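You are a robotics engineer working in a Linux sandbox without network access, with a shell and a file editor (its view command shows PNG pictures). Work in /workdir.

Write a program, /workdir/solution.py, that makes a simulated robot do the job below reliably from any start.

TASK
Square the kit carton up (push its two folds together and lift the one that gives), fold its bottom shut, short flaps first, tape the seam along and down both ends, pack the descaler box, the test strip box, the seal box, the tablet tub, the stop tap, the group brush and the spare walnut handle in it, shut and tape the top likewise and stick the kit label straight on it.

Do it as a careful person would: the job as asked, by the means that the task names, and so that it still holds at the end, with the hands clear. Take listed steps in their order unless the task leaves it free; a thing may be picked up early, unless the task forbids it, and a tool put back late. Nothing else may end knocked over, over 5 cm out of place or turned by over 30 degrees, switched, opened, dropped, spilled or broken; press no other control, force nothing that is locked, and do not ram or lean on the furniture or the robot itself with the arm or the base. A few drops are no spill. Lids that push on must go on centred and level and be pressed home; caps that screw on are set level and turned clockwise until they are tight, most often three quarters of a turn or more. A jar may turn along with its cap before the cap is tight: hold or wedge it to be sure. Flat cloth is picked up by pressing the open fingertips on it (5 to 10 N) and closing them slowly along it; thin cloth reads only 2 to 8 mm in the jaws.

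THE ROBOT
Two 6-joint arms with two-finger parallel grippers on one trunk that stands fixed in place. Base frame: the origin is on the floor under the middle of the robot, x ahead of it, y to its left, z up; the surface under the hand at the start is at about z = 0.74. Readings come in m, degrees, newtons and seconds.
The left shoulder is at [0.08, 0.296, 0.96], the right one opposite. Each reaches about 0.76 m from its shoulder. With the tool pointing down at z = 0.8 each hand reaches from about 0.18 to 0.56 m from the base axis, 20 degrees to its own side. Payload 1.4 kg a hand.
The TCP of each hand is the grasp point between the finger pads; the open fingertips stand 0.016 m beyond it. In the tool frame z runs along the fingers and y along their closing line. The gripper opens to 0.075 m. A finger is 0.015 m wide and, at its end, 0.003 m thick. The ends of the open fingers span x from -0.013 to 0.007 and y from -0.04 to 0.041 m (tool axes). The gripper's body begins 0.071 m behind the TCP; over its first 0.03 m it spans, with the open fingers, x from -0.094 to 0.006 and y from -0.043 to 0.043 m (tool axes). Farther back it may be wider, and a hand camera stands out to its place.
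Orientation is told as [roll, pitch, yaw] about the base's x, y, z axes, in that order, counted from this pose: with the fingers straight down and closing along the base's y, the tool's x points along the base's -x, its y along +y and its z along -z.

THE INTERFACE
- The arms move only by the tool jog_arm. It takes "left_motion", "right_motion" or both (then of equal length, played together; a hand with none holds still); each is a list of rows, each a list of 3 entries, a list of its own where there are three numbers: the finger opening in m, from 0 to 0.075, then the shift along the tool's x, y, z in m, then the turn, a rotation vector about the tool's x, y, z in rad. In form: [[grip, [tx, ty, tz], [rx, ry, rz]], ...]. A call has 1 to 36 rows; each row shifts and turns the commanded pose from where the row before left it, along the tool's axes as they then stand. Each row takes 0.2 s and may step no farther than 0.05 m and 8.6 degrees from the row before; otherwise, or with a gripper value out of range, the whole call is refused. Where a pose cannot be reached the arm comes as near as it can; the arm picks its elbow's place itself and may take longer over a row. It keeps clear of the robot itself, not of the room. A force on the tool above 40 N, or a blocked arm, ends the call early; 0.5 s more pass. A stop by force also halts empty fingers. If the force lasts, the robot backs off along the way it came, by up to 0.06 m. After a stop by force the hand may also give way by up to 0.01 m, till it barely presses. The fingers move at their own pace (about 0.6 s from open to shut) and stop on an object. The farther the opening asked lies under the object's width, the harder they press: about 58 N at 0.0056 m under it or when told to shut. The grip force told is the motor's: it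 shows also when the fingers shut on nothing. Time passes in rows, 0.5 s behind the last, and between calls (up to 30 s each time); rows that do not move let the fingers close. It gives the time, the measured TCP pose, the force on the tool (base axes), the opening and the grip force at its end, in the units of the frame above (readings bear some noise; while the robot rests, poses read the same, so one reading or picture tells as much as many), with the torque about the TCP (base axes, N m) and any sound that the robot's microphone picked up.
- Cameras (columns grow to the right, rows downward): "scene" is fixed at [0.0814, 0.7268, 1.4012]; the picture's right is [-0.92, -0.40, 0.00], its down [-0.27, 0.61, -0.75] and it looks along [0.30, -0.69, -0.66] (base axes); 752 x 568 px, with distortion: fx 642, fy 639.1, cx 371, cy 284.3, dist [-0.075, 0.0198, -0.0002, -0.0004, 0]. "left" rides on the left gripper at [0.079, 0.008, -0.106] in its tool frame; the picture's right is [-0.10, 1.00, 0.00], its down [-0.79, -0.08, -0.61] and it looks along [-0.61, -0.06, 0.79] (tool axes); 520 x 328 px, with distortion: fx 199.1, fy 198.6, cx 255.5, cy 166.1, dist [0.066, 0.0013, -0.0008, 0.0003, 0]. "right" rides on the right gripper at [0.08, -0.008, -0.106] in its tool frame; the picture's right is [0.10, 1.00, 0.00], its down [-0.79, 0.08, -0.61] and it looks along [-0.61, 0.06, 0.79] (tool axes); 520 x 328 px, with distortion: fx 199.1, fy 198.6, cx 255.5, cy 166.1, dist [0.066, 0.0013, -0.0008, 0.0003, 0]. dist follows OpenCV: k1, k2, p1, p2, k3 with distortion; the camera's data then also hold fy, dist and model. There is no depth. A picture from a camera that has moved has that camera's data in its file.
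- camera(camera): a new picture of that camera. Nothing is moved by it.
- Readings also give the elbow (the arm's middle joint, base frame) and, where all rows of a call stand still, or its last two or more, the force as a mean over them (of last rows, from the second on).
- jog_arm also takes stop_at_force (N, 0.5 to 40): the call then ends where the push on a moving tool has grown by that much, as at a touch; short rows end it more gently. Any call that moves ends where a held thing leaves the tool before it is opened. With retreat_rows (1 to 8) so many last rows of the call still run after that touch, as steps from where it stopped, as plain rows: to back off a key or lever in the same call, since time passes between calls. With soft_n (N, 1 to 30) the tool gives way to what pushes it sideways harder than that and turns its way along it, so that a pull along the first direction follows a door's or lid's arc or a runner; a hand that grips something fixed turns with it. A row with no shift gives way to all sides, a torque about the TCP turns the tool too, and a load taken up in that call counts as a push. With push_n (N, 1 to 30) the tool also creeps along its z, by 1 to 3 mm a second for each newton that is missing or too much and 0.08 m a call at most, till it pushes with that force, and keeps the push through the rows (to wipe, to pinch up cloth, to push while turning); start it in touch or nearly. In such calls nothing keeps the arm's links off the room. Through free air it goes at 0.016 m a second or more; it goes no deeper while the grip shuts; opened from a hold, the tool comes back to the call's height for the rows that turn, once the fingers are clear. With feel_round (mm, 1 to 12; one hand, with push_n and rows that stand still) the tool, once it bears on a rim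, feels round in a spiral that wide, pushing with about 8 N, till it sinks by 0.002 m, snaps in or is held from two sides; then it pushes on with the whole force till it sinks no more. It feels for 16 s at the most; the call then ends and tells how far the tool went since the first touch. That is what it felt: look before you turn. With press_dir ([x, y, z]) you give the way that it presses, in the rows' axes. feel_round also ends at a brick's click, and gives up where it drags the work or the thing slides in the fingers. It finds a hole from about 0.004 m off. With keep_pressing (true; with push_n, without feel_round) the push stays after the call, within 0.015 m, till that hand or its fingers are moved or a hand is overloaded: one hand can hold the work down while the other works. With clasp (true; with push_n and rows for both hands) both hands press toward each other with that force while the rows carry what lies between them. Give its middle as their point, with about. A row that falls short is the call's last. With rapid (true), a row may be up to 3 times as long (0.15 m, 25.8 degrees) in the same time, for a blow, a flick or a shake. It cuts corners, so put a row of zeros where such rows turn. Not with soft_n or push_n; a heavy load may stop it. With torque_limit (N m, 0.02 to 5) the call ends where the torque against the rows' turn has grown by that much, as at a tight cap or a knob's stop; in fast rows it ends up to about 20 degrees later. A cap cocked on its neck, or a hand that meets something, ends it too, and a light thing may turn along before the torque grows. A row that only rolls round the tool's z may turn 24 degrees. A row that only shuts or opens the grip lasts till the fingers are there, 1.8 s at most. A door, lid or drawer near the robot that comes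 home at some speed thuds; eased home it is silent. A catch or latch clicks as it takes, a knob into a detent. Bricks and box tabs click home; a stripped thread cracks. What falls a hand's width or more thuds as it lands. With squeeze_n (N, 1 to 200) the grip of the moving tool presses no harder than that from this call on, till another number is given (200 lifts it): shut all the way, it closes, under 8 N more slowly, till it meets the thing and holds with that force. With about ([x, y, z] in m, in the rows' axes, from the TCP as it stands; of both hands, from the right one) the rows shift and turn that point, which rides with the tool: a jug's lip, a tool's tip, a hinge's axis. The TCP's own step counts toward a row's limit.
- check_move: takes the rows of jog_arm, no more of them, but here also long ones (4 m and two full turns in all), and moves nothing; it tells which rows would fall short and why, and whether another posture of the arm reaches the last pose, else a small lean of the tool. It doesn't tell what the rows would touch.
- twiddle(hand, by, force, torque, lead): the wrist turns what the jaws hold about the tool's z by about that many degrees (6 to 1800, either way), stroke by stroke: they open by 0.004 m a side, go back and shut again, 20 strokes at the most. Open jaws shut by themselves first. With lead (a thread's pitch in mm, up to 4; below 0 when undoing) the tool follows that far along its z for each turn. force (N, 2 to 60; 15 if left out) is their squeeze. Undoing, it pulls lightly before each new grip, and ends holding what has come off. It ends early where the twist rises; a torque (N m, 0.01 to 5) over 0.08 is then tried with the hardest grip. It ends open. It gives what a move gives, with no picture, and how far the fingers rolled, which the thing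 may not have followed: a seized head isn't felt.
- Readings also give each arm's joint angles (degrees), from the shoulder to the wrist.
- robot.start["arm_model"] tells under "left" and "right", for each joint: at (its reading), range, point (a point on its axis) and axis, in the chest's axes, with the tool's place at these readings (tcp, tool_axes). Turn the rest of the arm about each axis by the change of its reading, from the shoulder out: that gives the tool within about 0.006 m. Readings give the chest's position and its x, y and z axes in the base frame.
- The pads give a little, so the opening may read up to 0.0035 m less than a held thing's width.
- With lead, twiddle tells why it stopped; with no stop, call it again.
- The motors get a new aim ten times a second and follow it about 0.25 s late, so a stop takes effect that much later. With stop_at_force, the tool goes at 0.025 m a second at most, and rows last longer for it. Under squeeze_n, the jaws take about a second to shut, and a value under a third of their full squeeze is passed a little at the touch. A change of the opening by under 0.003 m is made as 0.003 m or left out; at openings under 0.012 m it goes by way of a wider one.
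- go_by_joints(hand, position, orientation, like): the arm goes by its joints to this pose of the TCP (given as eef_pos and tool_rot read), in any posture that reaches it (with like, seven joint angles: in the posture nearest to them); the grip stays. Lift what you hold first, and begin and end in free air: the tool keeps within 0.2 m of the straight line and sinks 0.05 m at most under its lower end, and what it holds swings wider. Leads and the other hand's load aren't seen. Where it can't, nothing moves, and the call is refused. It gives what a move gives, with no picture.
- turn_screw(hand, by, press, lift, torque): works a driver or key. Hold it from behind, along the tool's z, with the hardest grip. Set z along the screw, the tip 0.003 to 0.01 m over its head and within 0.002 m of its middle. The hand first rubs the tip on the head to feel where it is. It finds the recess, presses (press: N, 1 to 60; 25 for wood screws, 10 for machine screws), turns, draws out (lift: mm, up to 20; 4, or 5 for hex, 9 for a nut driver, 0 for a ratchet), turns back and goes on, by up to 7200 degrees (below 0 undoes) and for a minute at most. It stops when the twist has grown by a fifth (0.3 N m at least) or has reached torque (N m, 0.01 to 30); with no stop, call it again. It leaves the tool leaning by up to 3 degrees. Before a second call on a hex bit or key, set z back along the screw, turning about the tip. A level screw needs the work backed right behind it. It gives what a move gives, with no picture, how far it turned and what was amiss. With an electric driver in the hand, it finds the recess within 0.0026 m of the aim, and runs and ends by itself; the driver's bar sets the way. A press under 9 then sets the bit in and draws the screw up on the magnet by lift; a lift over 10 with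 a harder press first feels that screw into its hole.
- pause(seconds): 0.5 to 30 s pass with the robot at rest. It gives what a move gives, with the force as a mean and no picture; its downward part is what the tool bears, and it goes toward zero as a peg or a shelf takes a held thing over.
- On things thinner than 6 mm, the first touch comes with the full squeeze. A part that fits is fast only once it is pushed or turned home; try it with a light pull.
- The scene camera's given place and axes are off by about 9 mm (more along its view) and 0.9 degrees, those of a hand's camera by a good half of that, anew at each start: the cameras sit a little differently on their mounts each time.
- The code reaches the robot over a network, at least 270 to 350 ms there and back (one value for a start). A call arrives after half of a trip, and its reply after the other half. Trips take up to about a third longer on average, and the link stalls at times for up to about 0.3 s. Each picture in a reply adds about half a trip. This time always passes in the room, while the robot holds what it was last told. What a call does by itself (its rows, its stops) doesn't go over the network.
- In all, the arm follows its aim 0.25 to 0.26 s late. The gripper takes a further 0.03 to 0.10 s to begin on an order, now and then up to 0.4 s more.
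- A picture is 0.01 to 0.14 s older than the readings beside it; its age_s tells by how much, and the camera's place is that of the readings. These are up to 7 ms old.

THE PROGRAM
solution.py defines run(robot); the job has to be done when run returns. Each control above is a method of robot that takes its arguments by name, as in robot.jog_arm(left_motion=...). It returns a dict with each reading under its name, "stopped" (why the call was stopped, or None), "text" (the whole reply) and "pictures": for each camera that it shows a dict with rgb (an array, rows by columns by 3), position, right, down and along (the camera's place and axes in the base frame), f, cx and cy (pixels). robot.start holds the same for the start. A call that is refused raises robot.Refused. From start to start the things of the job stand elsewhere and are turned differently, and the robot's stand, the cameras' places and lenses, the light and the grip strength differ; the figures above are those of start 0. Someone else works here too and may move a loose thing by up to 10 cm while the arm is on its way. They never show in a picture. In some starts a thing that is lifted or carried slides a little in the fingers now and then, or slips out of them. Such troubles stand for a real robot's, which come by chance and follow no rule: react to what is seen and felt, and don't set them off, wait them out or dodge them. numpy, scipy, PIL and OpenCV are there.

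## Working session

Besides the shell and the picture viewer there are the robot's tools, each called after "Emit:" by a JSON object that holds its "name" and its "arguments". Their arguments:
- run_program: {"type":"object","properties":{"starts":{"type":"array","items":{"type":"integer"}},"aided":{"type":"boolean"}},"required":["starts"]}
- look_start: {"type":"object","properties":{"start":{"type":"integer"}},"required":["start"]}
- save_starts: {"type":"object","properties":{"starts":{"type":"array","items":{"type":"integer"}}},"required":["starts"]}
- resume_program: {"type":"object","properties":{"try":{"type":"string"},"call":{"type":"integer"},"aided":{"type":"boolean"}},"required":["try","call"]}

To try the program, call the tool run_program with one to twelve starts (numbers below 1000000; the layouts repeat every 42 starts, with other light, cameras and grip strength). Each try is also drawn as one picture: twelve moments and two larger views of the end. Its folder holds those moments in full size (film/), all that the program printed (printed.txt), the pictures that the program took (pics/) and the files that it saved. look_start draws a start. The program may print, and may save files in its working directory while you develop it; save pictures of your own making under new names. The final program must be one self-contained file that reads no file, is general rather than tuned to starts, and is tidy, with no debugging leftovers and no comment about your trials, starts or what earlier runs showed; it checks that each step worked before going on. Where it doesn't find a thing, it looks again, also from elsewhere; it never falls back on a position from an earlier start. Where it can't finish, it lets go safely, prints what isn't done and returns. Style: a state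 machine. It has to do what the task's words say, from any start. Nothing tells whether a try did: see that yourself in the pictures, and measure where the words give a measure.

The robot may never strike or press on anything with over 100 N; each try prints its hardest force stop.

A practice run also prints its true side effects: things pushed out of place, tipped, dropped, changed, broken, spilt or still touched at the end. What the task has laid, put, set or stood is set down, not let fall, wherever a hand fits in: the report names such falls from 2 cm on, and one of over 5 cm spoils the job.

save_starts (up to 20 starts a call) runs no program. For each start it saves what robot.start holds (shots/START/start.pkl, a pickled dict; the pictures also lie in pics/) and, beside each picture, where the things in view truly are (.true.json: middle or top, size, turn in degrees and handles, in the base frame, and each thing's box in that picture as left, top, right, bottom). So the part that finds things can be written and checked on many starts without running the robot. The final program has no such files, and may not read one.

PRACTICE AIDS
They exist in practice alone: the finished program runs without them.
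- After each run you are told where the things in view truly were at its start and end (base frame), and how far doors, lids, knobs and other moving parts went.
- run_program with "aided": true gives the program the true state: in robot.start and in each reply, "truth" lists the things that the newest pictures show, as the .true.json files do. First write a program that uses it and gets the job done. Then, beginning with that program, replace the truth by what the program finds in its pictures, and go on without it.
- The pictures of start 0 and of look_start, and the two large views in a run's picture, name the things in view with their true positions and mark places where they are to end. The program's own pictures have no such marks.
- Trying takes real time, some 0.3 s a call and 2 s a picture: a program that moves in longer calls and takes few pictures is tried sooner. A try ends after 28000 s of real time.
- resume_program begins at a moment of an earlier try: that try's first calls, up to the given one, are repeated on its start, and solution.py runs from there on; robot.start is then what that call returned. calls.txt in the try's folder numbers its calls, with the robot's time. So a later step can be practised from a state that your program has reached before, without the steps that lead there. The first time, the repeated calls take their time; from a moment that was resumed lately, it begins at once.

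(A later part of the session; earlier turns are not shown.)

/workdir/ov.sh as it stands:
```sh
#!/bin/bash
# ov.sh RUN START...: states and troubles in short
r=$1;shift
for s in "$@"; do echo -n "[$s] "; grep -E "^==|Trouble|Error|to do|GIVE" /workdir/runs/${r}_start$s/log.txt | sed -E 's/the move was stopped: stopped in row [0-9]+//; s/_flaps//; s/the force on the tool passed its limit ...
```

```bash
cd /workdir && cat src/carry.py
```

```text
# ---------------------------------------------------------------- carrying things

LEANS = (0, -15, 15, -28, 28, -36, 36, -43, 42, -47, -51)
TILTS = (0, -10, 10, -18, 18, -28, 28, -36, 36, -43, 43)


def hovering(pose, share=1.0):
    return pose.ahead(-0.04 * share) + 0.035 * share * Z


@dataclass(frozen=True, eq=False)
class Grasp:
    """The tool's pose in a thing's axes, the thing's width there, the opening to come with, how far
    the shutting jaws turn the thing, and whether the fingers come down far enough beside it."""
    pose: Pose
    width: float
    gap: float
    twist: float = 0.0
    deep: bool = True

    def at(self, at, yaw):
        return Pose(at + turn(Z, yaw) @ self.pose.p, turn(Z, yaw) @ self.pose.R)

    def seat(self, thing):
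        """A thing's place and turn once the jaws have shut on it."""
        return thing.at + (turn(Z, thing.yaw) - turn(Z, thing.yaw + self.twist)) @ self.pose.p, thing.yaw + self.twist

    def filled(self, gap):
        return 0.45 * self.width < gap < max(self.width + 0.012, 0.041)


def grasp_of(thing, spin, lean=0.0, tilt=0.0, twist=0, slide=0.0):
    """Unspun, the camera is toward the thing's x. A lean points the fingers toward the camera's side, and a slide
    shifts them that way. A tilt points them sideways; the lower finger then slides over the table as the jaws shut."""
    R = turn(Z, spin) @ turn(X, tilt) @ turn(Y, -lean) @ tool_axes(-Z, X)
    width = thing.size[0] if spin % 180 == 90 else thing.width
    twist = twist * np.interp(width, (0.013, 0.03, 0.05, 0.06), (40, 30, 12, 0))
    corner = max(-0.007 * R[2, 0], 0.013 * R[2, 0])
    over_the_table = corner + width / 2 * abs(sin(tilt)) if tilt else max(corner + 0.003, thing.hold[1])
    camera_clear = 0.034 - R[2] @ vec(0.085, 0, -0.128)
    tip = max(over_the_table, camera_clear)
    height = tip - FINGERTIP * R[2, 2]
    aside = (min(thing.size[2], width) / 2 - height) * np.tan(np.radians(tilt))
    gap = min((width + 0.02 * abs(sin(twist)) / cos(lean) ** 2) / cos(twist) + 0.022, OPEN)
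    pose = Pose(vec(thing.hold[0], 0, height) + turn(Z, spin) @ vec(slide, aside, 0), R)
    return Grasp(pose, width, gap, twist, tip - corner < thing.hold[1] + 0.2 * width)


def square_grasps(thing, leans):
    spins = range(0, 360, 30 if len(thing.yaws) == 1 else 180)
    return (grasp for lean in leans for spin in spins if (grasp := grasp_of(thing, spin, lean)).deep)


def all_grasps(thing, tilts):
    """The plainest first. Short things can also be taken by their ends, and leaning fingers stay short of the middle."""
    round_, rated = len(thing.yaws) == 1, []
    for spin in range(0, 360, 30 if round_ else 90 if thing.size[0] < 0.062 else 180):
        crosswise = spin % 180 == 90 and not round_
        most = max(thing.size[int(crosswise)] / 2 - thing.hold[0] * cos(spin) - 0.018, 0.008)
        rated += [(abs(lean) + 1.5 * abs(tilt) + 30 * abs(twist) + 700 * slide + 35 * crosswise, (spin, lean, tilt, twist, slide))
                  for lean, tilt, twist, slide in product(LEANS, tilts, (0,) if round_ else (0, -1, 1), (0, most / 2, most))
                  if abs(tilt) <= thing.tilt and (lean < -25 or not slide)]
    return (grasp for _, way in sorted(rated) if (grasp := grasp_of(thing, *way)).deep)


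def outline(thing, at, yaw):
    """Points all over the patch of table that a thing covers."""
    xs, ys = (np.linspace(-size / 2, size / 2, int(size / 0.015) + 2) for size in thing.size[:2])
    return at + (grid(xs, ys, -TABLE).reshape(-1, 3) + thing.offset) @ turn(Z, yaw).T


def gap_to(thing, at, blocks):
    """How far a thing at this place is from the nearest block; below 0 inside of one."""
    return min(distance_to(outline(thing, at, thing.yaw), obstacle).min() for obstacle in blocks)


def balls_of(thing, grasp):
    """Balls that cover a held thing, in the tool's axes."""
    balls = thing.balls
    if balls is None:
        radius = max(thing.size[2] / 2, 0.016)
        xs, ys = (np.linspace(-1, 1, int(size / 0.04) + 1) * max(size / 2 - 0.6 * radius, 0) * (size > 0.04)
                  for size in thing.size[:2])
        balls = np.array([[x, y, thing.size[2] / 2, radius] for x in xs for y in ys])
    return np.c_[(balls[:, :3] - grasp.pose.p) @ grasp.pose.R, balls[:, 3]]


class Carrier(Watcher):
    """The robot as it picks things up and sets them down."""

    def grasp_ease(self, hand, thing, grasp, at, yaw):
        pose = grasp.at(at, yaw)
        return self.ease({hand: [pose, hovering(pose)]}, [thing], grasp.gap, floor=0.0, touch=0.008)

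    def usable(self, hand, thing, grasps, least):
        """The first of these grasps that leave a hand this margin. An arm that is nearly stretched is unsteady."""
        def fits(grasp):
            seat = grasp.seat(thing)
            q = hand.arm.inverse(grasp.at(*seat))
            return q is not None and (q[2] - 30) / 3000 > least and self.grasp_ease(hand, thing, grasp, *seat) > least
        return list(islice(filter(fits, grasps), 14))

    def free_places(self, thing, xs, ys, yaws, keep_out):
        """Places on the table where a thing would lie clear of all others."""
        others = [other.block() for other in self.standing_about([thing])]
        for yaw in yaws:
            middles = grid(xs, ys).reshape(-1, 3)
            points = middles[:, None] + outline(thing, np.zeros(3), yaw)
            gap = np.min([distance_to(points, obstacle) - 0.022 for obstacle in others]
                         + [distance_to(points, obstacle) for obstacle in keep_out + STAND], (0, 2))
            yield from ((at, yaw) for at in middles[(gap > 0) & self.on_the_table(points, 0.012).all(-1)])

    def take_up(self, hand, thing, grasp):
        """Picks a thing up; returns False if it turns out to lie elsewhere or the grip fails."""
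        at, yaw = thing.at, thing.yaw
        above = lambda share=1.0: hovering(grasp.at(*grasp.seat(thing)), share).opened(grasp.gap)
        self.make_way(hand)
        self.swing(hand, above())
        self.pause(0.5)
        if not thing.confirm([self.picture(camera) for camera in ((hand, None) if thing is self.gun else (hand,))]):
            self.look_for(hand, thing)
            thing.yaw = yaw + wrap(thing.yaw - yaw, thing.yaws.stop) * (len(thing.yaws) > 1)
            if norm(thing.at - at) > 0.012 or abs(thing.yaw - yaw) > 12:
                return False
            self.swing(hand, above())
        pose = above(0.0).opened(None)
        for share in (0.6, 0.3) if hand.q[2] < 80 else (0.6,):
            self.move(hand, above(share))
            self.settle(hand)
        self.move(hand, pose, step=0.012)
        if norm(hand.pose.p - pose.p) < 0.008 + 0.012 * abs(pose.R[2, 1]):
            self.set_grip(hand, 0.0, squeeze_n=thing.squeeze)
        if grasp.filled(hand.gap):
            hand.load = thing.weight, (vec(*(thing.offset + np.zeros(3))[:2], thing.size[2] / 2) - grasp.pose.p) @ grasp.pose.R
            self.move(hand, pose, pose + 0.012 * Z, step=0.004)
        if not grasp.filled(hand.gap):
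            self.move(hand, pose, step=0.006)
            self.let_go(hand, grasp.gap)
            self.move(hand, hovering(pose))
            self.look_for(hand, thing)
            thing.misses += norm(thing.at - at) < 0.02
            return False
        hand.holds, hand.held, hand.taken_from = (thing, grasp), balls_of(thing, grasp), grasp.seat(thing)
        thing.at, thing.home = None, thing.home or hand.taken_from
        self.move(hand, hovering(pose, 0.6), step=0.012, carrying=True)
        return True

    def let_go(self, hand, gap):
        """Opens the fingers, no lower than the thing has let the hand come."""
        hand.empty()
        rest = hand.aim.slack() + max(0.0, (hand.pose.p - hand.aim.p)[2] - 0.004) * Z
        self.play({hand: [rest, rest.opened(gap)]})

    def set_down(self, hand, at, yaw):
        thing, grasp = hand.holds
        pose = grasp.at(at, yaw)
        self.swing(hand, hovering(pose, 0.6), carrying=True)
        self.settle(hand, within=0.003, carrying=True)
        self.move(hand, pose + 0.01 * Z, step=0.012, carrying=True)
        self.move(hand, pose, step=0.004)
        thing.at, thing.yaw = at, yaw
        self.let_go(hand, min(grasp.width + 0.016, OPEN))
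        self.move(hand, hovering(pose), step=0.02)

    def note_loss(self, hand):
        """What has slipped out of a hand lies about under it."""
        (thing, grasp), pose = hand.holds, hand.pose
        hand.empty()
        R = pose.R @ grasp.pose.R.T
        thing.at, thing.yaw = on_table(pose.p - R @ grasp.pose.p), bearing(R[:, 0])
        if thing.tumbled:
            thing.materials, thing.parts, thing.others = thing.tumbled
        self.astray.append((hand, thing))

    def find_lost(self, hand, thing):
        """An item that has slipped over the open carton is inside, unless it is seen beside it."""
        if not (self.carton.shut and thing in self.items and distance_to(thing.at, self.carton.block()) < 0.03):
            self.look_for(hand, thing)
        elif not self.spot(thing, self.see_carton(), self.carton.at, 0.3):
            thing.at = None

    def carry(self, hand, thing, places, ways, suits=lambda at, yaw: True):
        """Takes a thing, by one of the grasps that ways() gives, to the first of these places that the hand
        gets it to and that suits. Returns False if there is none."""
        for _ in range(5):
            grasps = ways()
            grasps = grasps[thing.misses % max(len(grasps), 1):]
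            needs = [min(0.008, self.grasp_ease(hand, thing, grasp, *grasp.seat(thing)) - 0.001) for grasp in grasps]
            plans = ((grasp, at, yaw) for at, yaw in places for grasp, need in zip(grasps, needs)
                     if self.grasp_ease(hand, thing, grasp, at, yaw) > need)
            plan = next((plan for plan in plans if suits(*plan[1:])), None)
            if plan is None:
                return False
            if self.take_up(hand, thing, plan[0]):
                self.set_down(hand, *plan[1:])
                thing.misses = 0
                return True
        raise Trouble(f"the {thing.name} could not be picked up")

    def drag_in(self, hand, thing):
        """Presses on a thing that lies too far off to be gripped and draws it toward the shoulder."""
        part = max(thing.placed((*thing.at[:2], thing.yaw)), key=lambda part: part[:, 2].max())
        top, others = vec(*part.mean(0)[:2], part[:, 2].max()), self.obstacles([thing])
        out = heading(bearing(top - hand.arm.base))
        pulls = [-length * turn(Z, aside) @ out for length in (0.11, 0.06) for aside in (0, -25, 25, -50, 50)]
        pull = next((pull for pull in pulls
                     if all(gap_to(thing, thing.at + share * pull, others) > 0 for share in (0.5, 1))), None)
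        if pull is None:
            raise Trouble(f"no way to move the {thing.name}")

        def press(way):
            lean, spin = way
            return tip_at(top, tool_axes(sin(lean) * out - cos(lean) * Z, -out) @ turn(Z, spin))
        way, ease = self.easiest(list(product(range(20, 71, 5), (0, -45, 45, -90, 90))), without=[thing], touch=0.008,
                                 paths_of=lambda way: {hand: [press(way) + shift for shift in (0.04 * Z, 0 * Z, pull)]},
                                 cost=lambda way: way[0] / 5000 + abs(way[1]) / 20000)
        if ease < 0:
            raise Trouble(f"the {thing.name} is out of reach")
        pose, force = press(way), -(3.5 + thing.weight) * Z
        self.make_way(hand)
        self.swing(hand, (pose + 0.04 * Z).opened(0.0))
        self.settle(hand, within=0.003)
        self.move(hand, pose, pose.pushing(force), step=0.008)
        self.move(hand, pose.pushing(force) + pull, step=0.006)
        self.move(hand, hand.pose + 0.05 * Z, step=0.015)
        thing.at = thing.at + pull
        self.look_for(hand, thing)

    def at_hand(self, thing, at, yaw, leans):
        """Whether the left hand can take a thing from this place with one of these leans."""
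        return any(self.grasp_ease(self.left, thing, grasp, at, yaw) > 0.012 for grasp in square_grasps(thing, leans))

    def move_one(self, things, keep_out, leans):
        """Takes one of these items to a place on the left, outside of these zones, where it is at hand with these
        leans, or failing that with any. The right hand passes on what the left one cannot take,
        and what neither can is drawn nearer."""
        xs, ys, yaws = np.arange(0.2, 0.72, 0.015), np.arange(-0.1, 0.58, 0.015), range(-180, 180, 30)
        shoulder, things = self.left.arm.base, sorted(things, key=lambda thing: -thing.at[1])
        tiers = (((0,), 0.007, leans), ((0,), 0.003, leans), ((0,), 0.003, LEANS),
                 (TILTS, 0.007, LEANS), (TILTS, 0.003, LEANS), (TILTS, 0.0, LEANS))
        for (tilts, least, handy), thing in product(tiers, things):
            ways = lambda hand: self.usable(hand, thing, all_grasps(thing, tilts), least)
            hand = next(filter(ways, self.hands.values()), None)
            if hand is None:
                continue
            places = list(self.free_places(thing, xs, ys, yaws, keep_out if hand is self.left else [self.carton.block()]))
            if hand is self.left:
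                places.sort(key=lambda place: max(norm((place[0] - shoulder)[:2]), 0.42) - 0.5 * place[0][1] + 0.3 * place[0][0])
            else:
                places = sorted((place for place in places if place[0][1] > thing.at[1] + 0.04),
                                key=lambda place: norm(place[0] - vec(0.4, 0.1, TABLE)))[:600]
            if self.carry(hand, thing, places, lambda: ways(hand), lambda at, yaw: self.at_hand(thing, at, yaw, handy)):
                return
        self.drag_in(min(self.hands.values(), key=lambda hand: norm(things[0].at - hand.arm.base)), things[0])

    def put_aside(self, keep_out):
        """Takes away the items that lie in these zones or out of the left hand's reach."""
        def handy(thing):
            return norm((thing.at - self.left.arm.base)[:2]) < 0.5 or self.at_hand(thing, thing.at, thing.yaw, LEANS)
        for _ in range(3 * len(self.items)):
            amiss = [thing for thing in self.standing_about()
                     if thing in self.items and (gap_to(thing, thing.at, keep_out) < -0.006 or not handy(thing))]
            if not amiss:
                return
            self.move_one(amiss, keep_out, LEANS[:4])
        raise Trouble("the table could not be cleared")
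```

```bash
cd /workdir && cat src/motion.py src/plan.py
```

```text
# ---------------------------------------------------------------- moving the arms

class Hand:
    """What is known of one hand: where it is meant to be and what it was last told."""

    def __init__(self, name, start):
        self.name = name
        self.drawn, self.arm = Arm(name), TrueArm(name)
        self.empty()
        self.taken_from = None
        self.grip = min(OPEN, float(start[name + "_finger_gap"]))
        self.read(start)
        self.restart()

    def empty(self):
        """Holds no thing by any grasp: nothing to keep clear of the room, and no weight."""
        self.holds, self.held, self.load = None, NO_BALLS, (0.0, np.zeros(3))

    def read(self, reply):
        rot = Rot.from_euler("xyz", reply[self.name + "_tool_rot"], degrees=True).as_matrix() @ DOWN
        self.reading = Pose(vec(*reply[self.name + "_eef_pos"]), rot)
        self.q = self.drawn.inverse(self.reading)
        if self.q is None:
            self.q = np.delete(vec(*reply[self.name + "_joint angles"]), 2)
        self.gap = reply[self.name + "_finger_gap"]

    def restart(self):
        """Takes up from where the hand has come to rest, after the arm has made that its command."""
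        self.command, self.wanted, self.unsure = self.reading, self.q, False
        self.drift, self.torque = np.zeros((2, 6))
        self.relax()

    def relax(self):
        """Aims at no more than staying where the hand is."""
        self.aim, self.bias = self.pose, np.zeros(6)

    def reckon(self):
        """Works out from the joints what the arm is following, since it has not taken a command as given."""
        self.command = self.command_for(self.q, self.torque_at(self.q, replace(self.pose, wrench=self.aim.wrench)))
        self.unsure = True

    @property
    def pose(self):
        return self.arm.forward(self.q - GIVE * self.torque)

    def torque_at(self, q, pose):
        weight, middle = self.load
        return self.arm.jacobian(q) @ pose.pushing(weight * Z, pose.p + pose.R @ middle).wrench

    def command_for(self, q, torque):
        return self.drawn.forward(np.clip(q + torque / STIFFNESS + FRICTION * self.drift + self.bias, LOW + 0.5, HIGH - 0.5))

    def ask(self, pose):
        """The command that makes the soft joints come to rest at this pose, with its wrench and their friction."""
        q = self.arm.solve(pose)
        self.torque = self.torque_at(q, pose)
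        q = q + GIVE * self.torque
        self.drift = np.clip(self.drift + (q - self.wanted) / 0.3, -1, 1)
        self.aim, self.wanted = replace(pose, grip=None), q
        return self.command_for(q, self.torque).opened(pose.grip)

    def rows(self, commands):
        rows = []
        for to in commands:
            p, R = self.command.p, self.command.R
            self.grip = self.grip if to.grip is None else float(to.grip)
            rows.append([self.grip, (R.T @ (to.p - p)).tolist(), rotvec(R.T @ to.R).tolist()])
            self.command = to
        return rows

    def correct(self, gain, most):
        """Asks the joints for more where they have fallen behind, up to a force of about `most`."""
        bias = self.bias + gain * (self.wanted - self.q)
        levers = norm(self.arm.jacobian(self.q)[:, :3]) + 0.03
        self.bias = bias / max(1.0, (np.abs(bias) * STIFFNESS / levers).max() / most)

    def balls(self, q=None):
        return arm_balls(self.arm, self.q if q is None else q, hand_balls(max(self.grip, self.gap), self.held))


class Rig:
    """The two arms, moved along paths of true poses."""

    def __init__(self, robot):
        self.robot = robot
        self.reply = robot.start
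        self.hands = {name: Hand(name, robot.start) for name in HANDS}
        self.left, self.right = self.hands.values()
        self.heard = ""

    def obstacles(self, without=()):
        return []

    def take(self, reply):
        self.reply = reply
        self.heard += " " + str(reply.get("heard") or "")
        for hand in self.hands.values():
            hand.read(reply)
        return reply

    def other(self, hand):
        return self.hands[OTHER[hand.name]]

    def send(self, commands, carrying, options):
        """Sends the commands of one or both hands in as many rows and calls as they take.
        Unless something is carried, a thing that leaves the fingers does not end the move."""
        while len(next(iter(commands.values()))):
            steps = {hand: [] for hand in commands}
            for together in zip(*commands.values()):
                legs = [(steps[hand][-1] if steps[hand] else hand.command, to) for hand, to in zip(commands, together)]
                count = max(len(line(*leg, 0.049, 8.5)) for leg in legs)
                for hand, leg in zip(commands, legs):
                    steps[hand] += line(*leg, count=count)
            motion = {hand.name + "_motion": hand.rows(steps[hand][:36]) for hand in commands}
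            before = {hand: hand.reading.p for hand in self.hands.values()}
            reply = self.take(self.robot.jog_arm(**motion, **options))
            stopped, done = reply["stopped"], 36
            if stopped and (carrying or "left the tool" not in stopped):
                for hand, place in before.items():
                    if hand in commands or norm(hand.reading.p - place) > 0.003:
                        hand.restart()
                raise Trouble(f"the move was stopped: {stopped}")
            if stopped:
                done = int(re.search(r"row (\d+)", stopped).group(1))
            for hand in commands:
                if stopped:
                    hand.command = hand.reading
                elif f"{hand.name} hand out of reach" in reply["text"]:
                    hand.reckon()
            commands = {hand: steps[hand][done:] for hand in commands}

    def play(self, paths, carrying=False, **options):
        """Runs a path for one or both hands; the shorter one waits at its end."""
        n = max(map(len, paths.values()))
        self.send({hand: [hand.ask(pose) for pose in list(path) + [path[-1]] * (n - len(path))]
                   for hand, path in paths.items()}, carrying, options)

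    def move(self, hand, *poses, step=0.03, turn_step=7.0, **options):
        """Straight lines through these poses."""
        corners = (hand.aim,) + poses
        self.play({hand: sum((line(a, b, step, turn_step) for a, b in zip(corners, poses)), [])}, **options)

    def both(self, poses, count=None, **options):
        """A straight line for each hand, at the same time."""
        count = count or max(len(line(hand.aim, pose)) for hand, pose in poses.items())
        self.play({hand: line(hand.aim, pose, count=count) for hand, pose in poses.items()}, **options)

    def track(self, paths, chunk=2, most=12.0, within=1.0, **options):
        """Follows the paths in short calls, and after each makes up for what has held the hands back.
        At the end it goes on with that for a while, till they are so near to their aim."""
        count = max(map(len, paths.values()))
        for k in range(0, count + 4 * chunk, chunk):
            if k >= count and all(norm(hand.pose.p - hand.aim.p) < within for hand in paths):
                return
            self.play({hand: path[k:k + chunk] or path[-1:] for hand, path in paths.items()}, **options)
            for hand in paths:
                hand.correct(0.7, most)

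    def settle(self, *hands, within=0.0015, **options):
        """Brings hands that hang free closer to their aim."""
        for _ in range(3):
            off = [hand for hand in hands if norm(hand.pose.p - hand.aim.p) > within and hand.arm.reach(hand.aim) > 1]
            if not off:
                return
            for hand in off:
                hand.correct(0.8, 4.0)
            self.play({hand: [hand.aim] for hand in off}, **options)

    def set_grip(self, hand, gap, **options):
        self.play({hand: [hand.aim.opened(gap)]}, **options)

    def room(self, hand, q, without=()):
        """The free room round an arm at these joint angles."""
        return clearance(*hand.balls(q), STAND + self.obstacles(without), self.other(hand).balls())

    def ease(self, paths, without=(), gap=0.0, floor=-1.0, touch=0.0):
        """The least margin that these poses of one or both hands leave, to obstacles and, at 2.5 mm a degree,
        to the joints' limits. Once it is under `floor`, it isn't worked out further. Obstacles count as `touch` smaller."""
        least, angles = 0.04, {}
        for hand, poses in paths.items():
            least = min([least] + [hand.arm.reach(pose) / 400 for pose in poses])
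            if least < max(floor, -0.1):
                return least
            angles[hand] = np.array([hand.arm.inverse(pose) for pose in poses])
        obstacles, balls = [(middle, axes, half - touch) for middle, axes, half in self.obstacles(without)], None
        for hand, q in angles.items():
            own = arm_balls(hand.arm, q, hand_balls(paths[hand][0].grip or gap, hand.held))
            least, balls = min(least, clearance(*own, STAND + obstacles, balls, low=True, sunk=touch).min()), own
        return least

    def easiest(self, choices, paths_of, cost=lambda choice: 0.0, **options):
        """The choice whose poses leave the most margin, less its cost; and that margin."""
        best, worth, margin = None, -1.0, -1.0
        for choice in sorted(choices, key=cost):
            if 0.04 - cost(choice) <= worth:
                break
            ease = self.ease(paths_of(choice), floor=worth + cost(choice), **options)
            if ease - cost(choice) > worth:
                best, worth, margin = choice, ease - cost(choice), ease
        if best is None:
            raise Trouble("there is no room for the next move")
        return best, margin

    def anchor(self, hand):
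        """Gives a free hand its command outright, so that the shifts of the rows count from there."""
        rot, hand.unsure = Rot.from_matrix(hand.command.R @ DOWN).as_euler("xyz", degrees=True), False
        with suppress(self.robot.Refused):
            self.take(self.robot.go_by_joints(hand=hand.name, position=hand.command.p.tolist(), orientation=rot.tolist(),
                                              like=self.reply[hand.name + "_joint angles"]))

    def swing(self, hand, pose, without=(), **options):
        """Takes a hand to this pose through free air."""
        if hand.unsure:
            self.anchor(hand)
        qa, qb = hand.arm.solve(hand.aim), hand.arm.solve(pose)
        corners = find_way(qa, qb, lambda q: self.room(hand, q, without))
        if corners is None:
            raise Trouble(f"no free way for the {hand.name} arm")
        path = []
        for a, b in zip(corners, corners[1:]):
            for n in range(1, 200):
                p, R = hand.arm.chain(np.linspace(a, b, n + 1))[:2]
                turns = np.degrees(norm(rotvec(R[1:] @ R[:-1].transpose(0, 2, 1))))
                if norm(np.diff(p, axis=0)).max() < 0.04 and turns.max() < 8:
                    break
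            path += [Pose(*at) for at in zip(p[1:], R[1:])]
            path.append(path[-1])
        hand.bias = np.zeros(6)
        self.play({hand: path[:-2] + [pose]}, **options)
        if hand.unsure or norm(hand.pose.p - hand.arm.forward(qb).p) > 0.018:
            self.anchor(hand)
            self.play({hand: [pose]}, **options)

    def pause(self, seconds):
        self.take(self.robot.pause(seconds=seconds))


# ---------------------------------------------------------------- ways through free air

FINGER_BALLS = np.array([[-0.003, 0.002, 0.009, 0.008], [-0.008, 0.005, -0.008, 0.013], [-0.018, 0.007, -0.03, 0.02],
                         [-0.02, 0.004, -0.055, 0.024], [-0.055, 0.004, -0.058, 0.024]])
HAND_BALLS = np.array([[-0.044 + x, y, -0.087, 0.03] for x in (-0.027, 0.027) for y in (-0.02, 0.02)]
                      + [[-0.044, 0, -0.125, 0.038], [0.085, 0, -0.112, 0.024], [0.045, 0, -0.122, 0.014],
                         [0.012, 0, -0.132, 0.016]])
LINK_RADII = vec(0.045, 0.045, 0.045, 0.055, 0.055, 0.05, 0.045, 0.045, 0.042, 0.042)
SHYNESS = 0.022     # the arms refuse to come nearer to each other
NO_BALLS = np.zeros((0, 4))
JOINT_LEVERS = np.radians(vec(0.4, 0.4, 0.35, 0.25, 0.2, 0.12))


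def hand_balls(gap, held=NO_BALLS):
    """The hand and what it holds as balls (x, y, z, radius) in the tool's axes."""
    finger = FINGER_BALLS + [0, gap / 2, 0, 0]
    return np.vstack([finger, finger * [1, -1, 1, 1], HAND_BALLS, held])


def arm_balls(arm, q, tool):
    """Middles (one set for each row of joint angles) and radii of the balls that cover an arm."""
    p, R, points, axes = arm.chain(np.atleast_2d(q))
    shoulder, elbow, knuckle, wrist = points[:, 1:5].transpose(1, 0, 2)
    links = [shoulder + k * (elbow - shoulder) for k in (0.3, 0.53, 0.77, 1)]
    links += [elbow + k * (knuckle - elbow) for k in (0.25, 0.5, 0.75, 1)]
    links += [wrist, wrist + 0.05 * arm.side * axes[:, 4]]
    middles = np.concatenate([np.stack(links, 1), p[:, None] + tool[:, :3] @ R.transpose(0, 2, 1)], 1)
    return middles, np.r_[LINK_RADII, tool[:, 3]]


def block(middle, yaw, size):
    """An upright obstacle that stands on the table, as its foot's middle, its axes and half its extent."""
    return on_table(middle), turn(Z, yaw), vec(size[0] / 2, size[1] / 2, size[2])


def grown(obstacle, by):
    return obstacle[0], obstacle[1], obstacle[2] + by


STAND = [(vec(0, 0, 0.872), np.eye(3), vec(0.16, 0.45, 0.018)), (vec(0, 0, 0.7), np.eye(3), vec(0.11, 0.4, 0.16)),
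         (vec(-0.04, 0, 1.0), np.eye(3), vec(0.035, 0.035, 0.6)), (vec(0.02, 0, 1.33), np.eye(3), vec(0.07, 0.07, 0.06))]


def distance_to(points, obstacle):
    middle, axes, half = obstacle
    d = np.abs((points - middle) @ axes) - half
    return norm(np.maximum(d, 0)) + np.minimum(d.max(-1), 0)


def rim(obstacle):
    """Points round a block's foot."""
    middle, axes, half = obstacle
    line = np.linspace(-1, 1, 30)
    return middle + np.array([point for k in line for point in ((k, -1, 0), (k, 1, 0), (-1, k, 0), (1, k, 0))]) * half @ axes.T


def gap_between(obstacle, things):
    return min(distance_to(rim(obstacle), thing.block()).min() for thing in things)


def blocked(eye, rays, obstacle):
    """Which of these rays from a point meet the obstacle."""
    middle, axes, half = obstacle
    ends = (np.array([-half, half]) - (eye - middle) @ axes).reshape((2,) + (1,) * (rays.ndim - 1) + (3,)) / (rays @ axes + 1e-9)
    return np.maximum(ends.min(0).max(-1), 0) < ends.max(0).min(-1)


def clearance(middles, radii, blocks, balls=None, low=False, sunk=0.0):
    """For each set of balls, the least distance to the table, the blocks and the other arm's balls.
    With `low`, the fingers' ends may touch the table, which counts as `sunk` lower."""
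    least = middles[..., 2] - TABLE + sunk + 0.04 * low * (radii < 0.015)
    for obstacle in blocks:
        least = np.minimum(least, distance_to(middles, obstacle))
    if balls is not None:
        others, sizes = balls
        squares = ((middles ** 2).sum(-1)[..., None] + (others ** 2).sum(-1)[..., None, :]
                   - 2 * middles @ others.swapaxes(-1, -2))
        least = np.minimum(least, (np.sqrt(np.maximum(squares, 0)) - sizes).min(-1) - SHYNESS)
    return (least - radii).min(-1)


def joint_distance(qa, qb):
    return norm((qb - qa) * JOINT_LEVERS)


def find_way(qa, qb, room, margin=0.025):
    """Corners of a way in joint space on which room(q) keeps the margin (less near ends that do not have it)."""
    ends = room(np.array([qa, qb]))

    def shortfall(corners):
        q = np.vstack([np.linspace(a, b, int(joint_distance(a, b) / 0.015) + 2) for a, b in zip(corners, corners[1:])])
        asked = np.minimum(margin, np.minimum(ends[0] - 0.003 + 0.1 * joint_distance(q, qa),
                                              ends[1] - 0.003 + 0.1 * joint_distance(q, qb)))
        return np.maximum(asked - room(q), 0).sum()

    def cost(via):
        corners = [qa, *via, qb]
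        return 200 * shortfall(corners) + sum(joint_distance(a, b) for a, b in zip(corners, corners[1:]))

    if shortfall([qa, qb]) == 0:
        return [qa, qb]
    chance = np.random.default_rng(0)
    allowed = lambda q: np.clip(q, LOW + 4, HIGH - 4)
    best = None
    for count, spread in ((1, 20), (2, 20), (2, 35), (3, 30), (3, 45), (4, 45)):
        straight = np.linspace(qa, qb, count + 2)[1:-1]
        via = min((allowed(straight + chance.normal(0, spread, 6) + chance.normal(0, spread / 2, (count, 6)))
                   for _ in range(50)), key=cost)
        least = cost(via)
        for size in np.geomspace(15, 3, 130):
            other = allowed(via + chance.normal(0, size, via.shape) * (chance.random(via.shape) < 0.4))
            price = cost(other)
            if price < least:
                least, via = price, other
        if best is None or least < best[0]:
            best = least, [qa, *via, qb]
        if shortfall(best[1]) < 0.003:
            break
    return best[1] if shortfall(best[1]) < 0.04 else None
```

```bash
cd /workdir && cat src/fold.py
```

```text
# ---------------------------------------------------------------- squaring, turning and folding the carton

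ASIDE, FORK_ASIDE = 0.047, 0.035      # how far on the near side of the middle the fingers touch short flaps and folds


def flap_axes(inward, edge, lean_in, lean_along):
    """The tool across a flap, fingers down; they lean to point inward and along its edge."""
    return turn(np.cross(inward, Z), lean_in) @ turn(np.cross(edge, Z), lean_along) @ tool_axes(-Z, -edge)


def on_flap(carton, inward, fold, radius, outside=0.0):
    """The point on an upper flap's middle line at this radius from its hinge, and the way it moves in folding."""
    short = abs(inward @ carton.along) > 0.7
    hinge = carton.middle + (SHORT_HINGE if short else LONG_HINGE) * Z - ((LENGTH if short else WIDTH) + BOARD) / 2 * inward
    way = cos(fold) * inward - sin(fold) * Z
    return hinge + radius * (cos(fold) * Z + sin(fold) * inward) - outside * way, way


def press_pose(hand, point):
    """Shut fingers that stand on a point. The farther and higher it is, the more they lean."""
    reach = point - hand.arm.base
    out = heading(bearing(reach))
    return tip_at(point, tool_axes(-Z + np.interp(norm(reach[:2]) + 0.6 * reach[2], (0.36, 0.52), (0.2, 0.6)) * out, -out))


def fork_pose(carton, skew, depth):
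    """The open right hand with the fold that lifts on its lower finger, `depth` from the tip."""
    u, pitch = carton.along, 68
    slope = lambda degrees: cos(degrees) * u + sin(degrees) * Z
    touch = (carton.at + LENGTH / 2 * u + BOARD * Z - FORK_ASIDE * carton.across + WIDTH * slope(skew)
             + BOARD * slope(skew - 90) - depth * slope(max(skew, pitch)))
    fingers = np.interp(skew, (60, 125), (0.3, 0.4)) * carton.across - slope(pitch)
    return tip_at(touch + OPEN / 2 * slope(pitch + 90), tool_axes(fingers, -carton.across)), touch


def pin_pose(carton, outside, height):
    """The left hand's shut fingers at the near edge, where the lower flap stands out from under the upper one."""
    u, w = carton.along, carton.across
    return tip_at(carton.at - 0.03 * u - (LONG_HINGE + FLAP + outside) * w + height * Z, tool_axes(-Z + 0.47 * w + 0.27 * u, -u))


def stop_pose(carton, away=0.0, height=0.001, lean=37):
    """The left hand's shut fingers against the fold that stays down."""
    u, w = carton.along, carton.across
    return tip_at(carton.at - (LENGTH / 2 + away) * u - FORK_ASIDE * w + height * Z, tool_axes(sin(lean) * u - cos(lean) * Z, -w))


def clasp_pose(hand, point, u, pitch, away=0.0):
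    """Shut fingers on a short wall; the point is the middle between both hands."""
    s = hand.arm.side
    lean = turn(-u, pitch) @ np.cross(Z, u)
    return tip_at(point - s * (LENGTH / 2 + BOARD / 2 + away) * u, tool_axes(cos(74) * lean + sin(74) * s * u, s * u))


def short_pinch(hand, carton, raised=0.0):
    """The fingers on both sides of the upright short flap on this hand's side."""
    edge = heading(carton.yaw + carton.skew)
    inward = hand.arm.side * np.cross(edge, Z)
    point = carton.middle + (SHORT_HINGE + FLAP - 0.02 + raised) * Z - hand.arm.side * (LENGTH + BOARD) / 2 * carton.along
    return Pose(point, flap_axes(inward, edge, 0, 20))


def short_push(hand, carton, fold, force=0.0):
    """The end of the outer finger's pad on a short flap. As the hand sinks, it keeps near the near long flap,
    which then fits in under the camera's arm."""
    inward = hand.arm.side * carton.along
    touch, way = on_flap(carton, inward, fold, 0.06, BOARD / 2)
    touch = touch + 0.002 * inward - np.interp(fold, (0, 45), (0.02, ASIDE)) * carton.across
    R = flap_axes(inward, carton.across, np.interp(fold, (0, 60, 90, 130), (0, 22, 22, 12)), np.interp(fold, (60, 110), (12, 0)))
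    gap = np.interp(fold, (70, 105), (0.045, 0.016))
    return tip_at(touch + gap / 2 * np.sign(R[:, 1] @ inward) * R[:, 1], R).opened(gap).pushing(force * way, touch)


def short_ready(hand, carton, raised=0.0):
    """The fingers on both sides of a short flap or above it, not yet touching it."""
    inward = hand.arm.side * carton.along
    tip = short_push(hand, carton, 0).tip - 0.014 * inward + raised * Z
    return tip_at(tip, flap_axes(inward, carton.across, 0, 12 + 160 * raised)).opened(0.045)


def astride(hand, carton, depth, gap, clear=0.0):
    """Open fingers astride a short wall: the outer one so far clear of it, the inner one on its folded flap."""
    inward = hand.arm.side * carton.along
    middle = on_flap(carton, inward, 0, -depth)[0] + ((gap - BOARD) / 2 - clear) * inward - ASIDE * carton.across
    return tip_at(middle, flap_axes(inward, carton.across, 0, np.interp(depth, (-0.05, 0.0), (15, 0)))).opened(gap)


def long_pinch(carton, side, fold, depth=0.03, lead=0.0):
    """The left hand's fingers on both sides of the near (side 1) or far (side -1) long flap."""
    inward = side * carton.across
    return tip_at(on_flap(carton, inward, fold, FLAP - depth)[0], flap_axes(inward, carton.along, -fold - lead, 25))


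def long_push(hand, carton, fold, force=0.0):
    """Shut fingers on a long flap: the left ones on the far flap, the right ones on the near flap."""
    s, u = hand.arm.side, carton.along
    inward = -s * carton.across
    touch, way = on_flap(carton, inward, fold, np.interp(fold, (30, 90), (0.07, 0.064)), BOARD / 2)
    fingers = -Z + 0.4 * inward + 0.9 * u if s > 0 else -Z + 0.7 * inward - 0.4 * u
    touch = touch - s * np.interp(fold, (35, 55, 85), (0.015, 0.025, 0.04)) * u
    return tip_at(touch, tool_axes(fingers, -X)).pushing(force * way)


def steps(first, last, size):
    """Even steps from the first value (left out) to the last."""
    return np.linspace(first, last, int(np.ceil(abs(last - first) / size)) + 1)[1:]


class Folder(Carrier):
    """The robot as it works on the carton."""

    def each(self, pose_of):
        return {hand: pose_of(hand) for hand in self.hands.values()}

    def swing_both(self, poses):
        for hand, pose in poses.items():
            self.swing(hand, pose)

    def spots(self, yaws):
        """The carton, square, at free places in the middle of the table."""
        places = product(np.arange(0.36, 0.5, 0.01), np.arange(-0.04, 0.05, 0.02), yaws)
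        return [replace(self.carton.moved(x, y, yaw), skew=90.0) for x, y, yaw in places if x > self.edges[0][0] + 0.105
                and gap_between(block(vec(x, y), yaw, (0.25, 0.18, 0)), self.standing_about()) > 0.015]

    def slide(self, *goals):
        """Presses on the flat or shut carton with both hands and slides it to these places in turn."""
        start = self.carton
        if start.skew > 45:
            height, ys = start.block()[2][2], (-0.065, -0.04, 0.04, 0.065) if start.standing else (-0.03, 0.03)
            spots = [(vec(-x, y, height), vec(x, -y, height)) for x in (0.095, 0.07) for y in ys]
        else:
            spots = [(vec(a, y, 0.009), vec(a + 0.24, y, 0.01)) for a in (-0.09, -0.03, 0.02) for y in (0.0, -0.08, 0.04)]

        def paths(spot, cartons):
            return {hand: [press_pose(hand, carton.at + turn(Z, carton.yaw) @ point) for carton in cartons]
                    for hand, point in zip(self.hands.values(), spot)}
        spot, _ = self.easiest(spots, lambda spot: paths(spot, (start, start.towards(goals[0], 0.5), *goals)), without=["carton"])
        way = paths(spot, start.way_to(*goals))
        self.swing_both(self.each(lambda hand: (way[hand][0] + 0.035 * Z).opened(0.0)))
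        self.settle(self.left, self.right, within=0.003)
        force = (-8.0 if start.shut else -5.0) * Z
        self.both(self.each(lambda hand: way[hand][0].pushing(force)), 6)
        felt = self.each(lambda hand: np.clip((hand.pose.p - hand.aim.p) @ Z, -0.005, 0.003) * Z)
        self.track(self.each(lambda hand: [pose.pushing(force) + felt[hand] for pose in way[hand]]),
                   chunk=5, most=0.9 * norm(force), within=0.004)
        self.both(self.each(lambda hand: way[hand][-1] + 0.04 * Z), 4)
        self.carton = goals[-1]

    def pin_down(self, outside, height):
        """Lowers the left fingertips at the flat carton's near edge and then presses; returns their height."""
        pose = pin_pose(self.carton, outside, height)
        self.move(self.left, pose, step=0.003)
        self.both({self.left: pose.pushing(0.5 * self.carton.across - 7 * Z)}, 4)
        return self.left.pose.tip[2] - TABLE

    def pin(self):
        """Feels for the strip of the lower sheet that stands out and presses on it; returns its felt height."""
        carton, left = self.carton, self.left
        table = self.pin_down(0.016, 0.001)
        inside, clear = 0.009, 0.0058
        for _ in range(4):
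            self.move(left, left.aim.slack(), pin_pose(carton, 0.016, table + 0.02))
            hover = table + clear
            for outside in np.linspace(0.014, -inside, 4):
                self.move(left, pin_pose(carton, outside, hover), step=0.004)
                hover += 0.7 * (TABLE + table + clear - left.pose.tip[2])
            height = self.pin_down(-inside, table + 0.0025)
            if height > table + 0.0055:
                clear -= 0.001
            elif height < table + 0.0008:
                inside, clear = inside + 0.004, clear + 0.0005
            else:
                return height
        return None

    def break_open(self):
        """Holds the lower sheet down by its edge and pushes the right fold toward the left one, so that it rises.
        Returns whether the hold lasted."""
        carton, left, right = self.carton, self.left, self.right

        def push(skew, share=1.0):
            pose, touch = fork_pose(carton, skew, np.interp(skew, (10, 60), (0.007, 0.018)))
            along, up = np.interp(skew, (2, 25, 60), (3.5, 4, 3.8)), np.interp(skew, (2, 25, 60), (1, 0.6, -0.3))
            return pose.pushing(share * (up * Z - along * (carton.along + 0.45 * carton.across)), touch)
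        ready = push(2).slack() + 0.015 * carton.along
        self.swing_both({left: pin_pose(carton, 0.016, 0.04).opened(0.0), right: (ready + 0.05 * Z).opened(OPEN)})
        self.settle(left, right, within=0.002)
        self.both({left: pin_pose(carton, 0.016, 0.012), right: ready.pushing(-0.5 * Z)}, 5)
        strip = self.pin()
        holding = lambda: strip is not None and left.pose.tip[2] > TABLE + strip - 0.0013
        if holding():
            self.move(right, push(2), step=0.008)
            self.play({right: [push(skew) for skew in steps(2, 35, 3)]})
        held = holding()
        if held:
            self.play({right: [push(skew) for skew in steps(35, 60, 3)]})
            self.play({right: [push(skew, np.interp(skew, (15, 60), (0.1, 0.8))) for skew in steps(60, 10, 5)]})
        elif strip is not None:
            self.play({right: [push(skew, 0) for skew in steps(35, 5, 5)]})
        self.move(right, right.aim.slack() + 0.03 * carton.along + 0.01 * Z, right.aim.slack() + 0.03 * carton.along + 0.06 * Z)
        self.move(left, left.pose + 0.003 * Z, pin_pose(carton, 0.005, 0.06), step=0.015)
        return held

    def push_square(self):
        """Pushes the two folds together, and the short walls on past upright, so that they stay square."""
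        carton, left, right = self.carton, self.left, self.right
        u, first = carton.along, carton.skew
        along = lambda skew: np.interp(skew, (15, 45, 60, 90, 110, 135), (8, 6.5, 5.5, 3.5, 2, 1))
        down = lambda skew: np.interp(skew, (15, 45, 60, 90, 100, 120, 135), (0, 1.5, 2, 4, 6, 5, 4))
        stop = lambda force: stop_pose(carton).pushing(force * u - 2 * Z)

        def push(skew, along, down):
            pose, touch = fork_pose(carton, skew, np.interp(skew, (2, 10, 60, 90, 135), (0.008, 0.016, 0.022, 0.024, 0.034)))
            return pose.pushing(-along * u - down * Z, touch)

        def squeeze(skews, share=1.0):
            self.play({left: [stop(share * along(skew)) for skew in skews],
                       right: [push(skew, share * along(skew), share * down(skew)) for skew in skews]})
        ready = push(first, 0, 0) + 0.02 * u
        self.swing_both({left: stop_pose(carton, 0.018, 0.05).opened(0.0), right: (ready + 0.05 * Z).opened(OPEN)})
        self.settle(left, right, within=0.003)
        self.both({left: stop_pose(carton, 0.018, 0.003), right: ready}, 5)
        for force in (2, along(first)):
            self.both({left: stop(force), right: push(first, force, 0)}, 6)
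        midway = max(52.0, first + 5)
        squeeze(steps(first, midway, 2.5))
        if norm(left.pose.tip - right.pose.tip) > norm(left.aim.tip - right.aim.tip) + 0.024:
            squeeze(steps(midway, first, 5), 0.2)
            self.both({left: stop_pose(carton, 0.025, 0.05), right: ready + 0.02 * Z})
            return
        squeeze(steps(midway, max(100.0, midway + 3), 2.5))
        self.move(left, stop_pose(carton, 0.04, 0.04), stop_pose(carton, 0.14, 0.1, 15))
        self.play({right: [push(skew, along(skew), down(skew)) for skew in steps(100, 136, 3)]})
        self.pause(2)
        self.play({right: [push(skew, 0, np.interp(skew, (95, 130), (-3, 2))) for skew in steps(136, 85, 5)]})
        self.move(right, right.aim.slack() + 0.05 * (u + Z))

    def roll_plan(self, carton, x):
        """For rolling the carton away from the robot by a quarter turn: the way of the point between the hands,
        as (point, long axis, pitch), and the carton after it."""
        below = carton.middle[2] - TABLE
        ahead = WIDTH / 2 + BOARD if carton.standing else LONG_HINGE + (BOARD / 2 if carton.shut else FLAP)
        first = carton.middle - 0.035 * carton.across
        way = []
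        for angle, lift in [(0, 0), (0, 0.005)] + [(a, 0.012) for a in range(5, 91, 5)] + [(90, 0.006), (90, 0), (90, -0.005)]:
            share = min(angle / 60, 1.0)
            place = first + vec(angle / 90 * (x - first[0]), -share * first[1], 0)
            point = on_table(place, below * cos(angle) + (ahead + 0.035) * sin(angle) + lift)
            way.append((point, heading(carton.yaw + share * (-90 - carton.yaw)), 37 + angle))
        if carton.standing:
            return way, Carton(on_table((x, 0)), -90.0, 90.0, shut=True)
        return way, Carton(on_table((x, 0)), -90.0, carton.skew, standing=True, shut=carton.shut)

    def clasps(self, carton):
        return self.each(lambda hand: [clasp_pose(hand, *at) for at in self.roll_plan(carton, 0.38)[0][:13:4]])

    def roll(self):
        """Clasps the carton by its short walls, off their middle, and lets it turn between the fingertips."""
        def leaving(hand, way):
            point, u, pitch = way[-2]
            return [clasp_pose(hand, point + 0.003 * Z, u, pitch - 5, 0.018),
                    clasp_pose(hand, point + 0.03 * Z, u, pitch - 45, 0.06)]

        def poses(x):
            way = self.roll_plan(self.carton, x)[0]
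            return self.each(lambda hand: [clasp_pose(hand, *at) for at in way[10::5]] + leaving(hand, way))
        places = [x for x in np.arange(0.32, 0.45, 0.01) if x > self.edges[0][0] + 0.11]
        x, _ = self.easiest(places, poses, lambda x: abs(x - 0.37) / 50, without=["carton"])
        way, after = self.roll_plan(self.carton, x)
        first, u, pitch = way[0]
        pressing = lambda hand, point, u, pitch: clasp_pose(hand, point, u, pitch).pushing(4 * hand.arm.side * u + 0.5 * Z)
        self.swing_both(self.each(lambda hand: clasp_pose(hand, first + 0.07 * Z, u, pitch + 15, 0.04).opened(0.0)))
        self.both(self.each(lambda hand: clasp_pose(hand, first, u, pitch, 0.025)))
        self.settle(self.left, self.right, within=0.003)
        self.both(self.each(lambda hand: pressing(hand, *way[0])), 8)
        self.carton, self.or_else = after, [self.carton]
        self.play(self.each(lambda hand: [pressing(hand, *at) for at in way[1:]]))
        self.both(self.each(lambda hand: leaving(hand, way)[0]), 4)
        self.both(self.each(lambda hand: leaving(hand, way)[1]))

    def steer(self, goal):
        """Takes the open carton by its short flaps and slides it to a new place.
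        Returns whether both were gripped, which squares it."""
        start = self.carton
        self.swing_both(self.each(lambda hand: short_pinch(hand, start, 0.06).opened(0.045)))
        self.settle(self.left, self.right, within=0.003)
        self.both(self.each(lambda hand: short_pinch(hand, start)), 4)
        self.play(self.each(lambda hand: [hand.aim.opened(0.0)]), squeeze_n=30)
        gripped = [hand.gap > 0.001 for hand in self.hands.values()]
        if any(gripped):
            self.track(self.each(lambda hand: [short_pinch(hand, carton) for carton in start.way_to(goal, goal)]),
                       chunk=4, most=6.0, within=0.004)
            self.carton = goal
        self.play(self.each(lambda hand: [hand.aim.opened(0.045)]))
        self.both(self.each(lambda hand: short_pinch(hand, self.carton, 0.06)))
        return all(gripped)

    def fold_short(self, farthest=135):
        """Folds both short flaps at once, and well past level, as they spring back."""
        carton = self.carton
        force = lambda fold: np.interp(fold, (0, 15, 90, 135), (1, 5.5, 5.5, 7.5))
        self.swing_both(self.each(lambda hand: short_ready(hand, carton, 0.05)))
        self.settle(self.left, self.right, within=0.003)
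        self.both(self.each(lambda hand: short_ready(hand, carton)), 4)
        self.play(self.each(lambda hand: [short_push(hand, carton, fold, force(fold)) for fold in (0, *steps(0, farthest, 5))]))
        self.carton = replace(carton, folds=(0.0, 70.0, 0.0, 70.0))
        self.play(self.each(lambda hand: [short_push(hand, carton, fold) for fold in steps(farthest, 60, 8)]))
        self.both(self.each(lambda hand: astride(hand, carton, -0.055, 0.06, 0.008)))

    def crease_short(self, farthest=152):
        """Squeezes each short flap against its wall so far that it springs back to level.
        Returns False if a hand is held up by a flap that still stands."""
        carton, depth = self.carton, 0.032
        hinge = carton.middle[2] + SHORT_HINGE
        self.swing_both(self.each(lambda hand: astride(hand, carton, -0.09, 0.06, 0.008)))
        self.both(self.each(lambda hand: astride(hand, carton, -0.04, 0.06, 0.008)))
        self.settle(self.left, self.right, within=0.002)
        force = lambda deep: np.interp(deep, (-0.02, 0), (0, -6)) * Z
        self.play(self.each(lambda hand: [astride(hand, carton, deep, 0.06, 0.008).pushing(force(deep))
                                          for deep in steps(-0.04, depth, 0.008)]))
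        down = all(hand.pose.tip[2] < hinge - 0.012 for hand in self.hands.values())
        if down:
            self.track(self.each(lambda hand: [astride(hand, carton, depth, gap).pushing(-5 * Z)
                                               for gap in (0.05, 0.042, 0.034, 0.034)]), within=0.002, most=5.0, squeeze_n=200)
            gap = lambda hand: BOARD + (hinge - hand.pose.tip[2]) * np.tan(np.radians(180 - farthest))
            self.play(self.each(lambda hand: [astride(hand, carton, depth, gap(hand)).pushing(-5 * Z)] * 2))
        self.play(self.each(lambda hand: [astride(hand, carton, depth, gap, 0.004) for gap in (0.036, 0.05) if down]
                            + [astride(hand, carton, deep, 0.06, 0.008) for deep in steps(depth, -0.09, 0.02)]))
        self.carton = replace(carton, folds=(carton.folds[0], 90.0 * down, carton.folds[2], 90.0 * down))
        return down

    def bend_long(self, side, farthest, goal=None):
        """Pinches a long flap and bends it over; with a goal, then slides the carton there by it."""
        carton, left = self.carton, self.left
        first = carton.folds[1 - side]
        self.make_way(left)
        self.swing(left, long_pinch(carton, side, first, -0.03).opened(0.04))
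        self.settle(left, within=0.003)
        self.move(left, long_pinch(carton, side, first), step=0.015)
        self.set_grip(left, 0.0, squeeze_n=200)
        if left.gap < 0.001:
            self.set_grip(left, 0.04)
            self.move(left, long_pinch(carton, side, first, -0.03))
            raise Trouble("a long flap was not gripped")
        self.play({left: [long_pinch(carton, side, fold, lead=min(fold, 5)).pushing(-5 * Z)
                          for fold in (first, *steps(first, farthest, 5))]})
        rest = 0.55 * farthest
        self.play({left: [long_pinch(carton, side, fold).pushing(-2 * Z) for fold in steps(farthest, rest, 5)]})
        if goal is not None:
            self.track({left: [long_pinch(moved, side, rest) for moved in carton.way_to(goal, goal)]}, within=0.004)
            carton = goal
        self.set_grip(left, 0.035)
        self.move(left, long_pinch(carton, side, rest, -0.035))
        folds = list(carton.folds)
        folds[1 - side] = rest
        self.carton = replace(carton, folds=tuple(folds))

    def press_long(self):
        """Pushes both long flaps down together; returns whether they went all the way."""
        carton = self.carton
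        first = min(carton.folds[0], carton.folds[2]) - 5
        outward = lambda hand: hand.arm.side * carton.across
        self.swing_both(self.each(lambda hand: (long_push(hand, carton, first) + 0.03 * Z + 0.035 * outward(hand)).opened(0.0)))
        self.settle(self.left, self.right, within=0.003)
        self.both(self.each(lambda hand: long_push(hand, carton, first) + 0.012 * outward(hand)))
        force = lambda fold: np.interp(fold - first, (5, 25, 70), (0, 4.5, 6))
        self.track(self.each(lambda hand: [long_push(hand, carton, fold, force(fold)) for fold in steps(first, 90, 4)]),
                   most=6.0, within=0.006)
        down = max(hand.pose.tip[2] for hand in self.hands.values()) < carton.top[2] + 0.014
        self.play(self.each(lambda hand: [long_push(hand, carton, fold) for fold in (80, 70, 60, 50)]))
        self.both(self.each(lambda hand: hand.aim + 0.05 * Z + 0.06 * outward(hand)))
        self.carton = replace(carton, folds=(47.0, carton.folds[1], 47.0, carton.folds[3]))
        return down
```

```bash
cd /workdir && W=1500 ./ov.sh 093 25 31; ls runs 2>/dev/null | tail -3; ls -d 093* */093* 2>/dev/null | head -20
```

```text
[25]  103:clearx2 219:place_flatx2 239:loosen 277:place_flatx2 296:loosen 323:square 336:place_flat 342:stand_up 349:place_flat 355:fold_short 377:crease_short 397:bend_long 433:press_long 453:check 459:take_gun 472:tape_seam 539:lay_gun 548:check 554:face_cartonx3 586:check_tape 593:turn_overx4 638:packx9 827:fold_short 852:crease_short 866:fold_shortx2 899:crease_short 919:bend_long 948:crease_short 962:fold_short 984:crease_short 998:fold_short 1021:crease_short 1035:fold_short 1058:crease_short <GIVE UP> 1072:give_up 1077:return_gunx2 1102:withdraw <to do ['fold and tape the top', 'stick the label>
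[31]  101:clearx2 250:place_flatx2 272:loosen 299:square 311:place_flat 317:stand_up 324:place_flat 330:fold_short 352:crease_short 369:bend_long 405:press_long 426:check 432:take_gun 443:tape_seam 509:lay_gun 517:check 523:face_cartonx2 539:check_tape 546:turn_overx3 574:packx2 <(left hand): the held thing left the tool> 607:recover 620:packx7 745:fold_short 769:crease_short 790:bend_long 827:press_long 848:check 854:take_gun 865:tape_seam 925:lay_gun 934:check 940:face_cartonx2 958:check_tape 965:take_label 982:stick_label 993:rub_label 1014:return_gunx2 1044:withdraw <to do []>
093_start29
093_start30
093_start31
runs/093_start20
runs/093_start21
runs/093_start22
runs/093_start23
runs/093_start24
runs/093_start25
runs/093_start26
runs/093_start27
runs/093_start28
runs/093_start29
runs/093_start30
runs/093_start31
```

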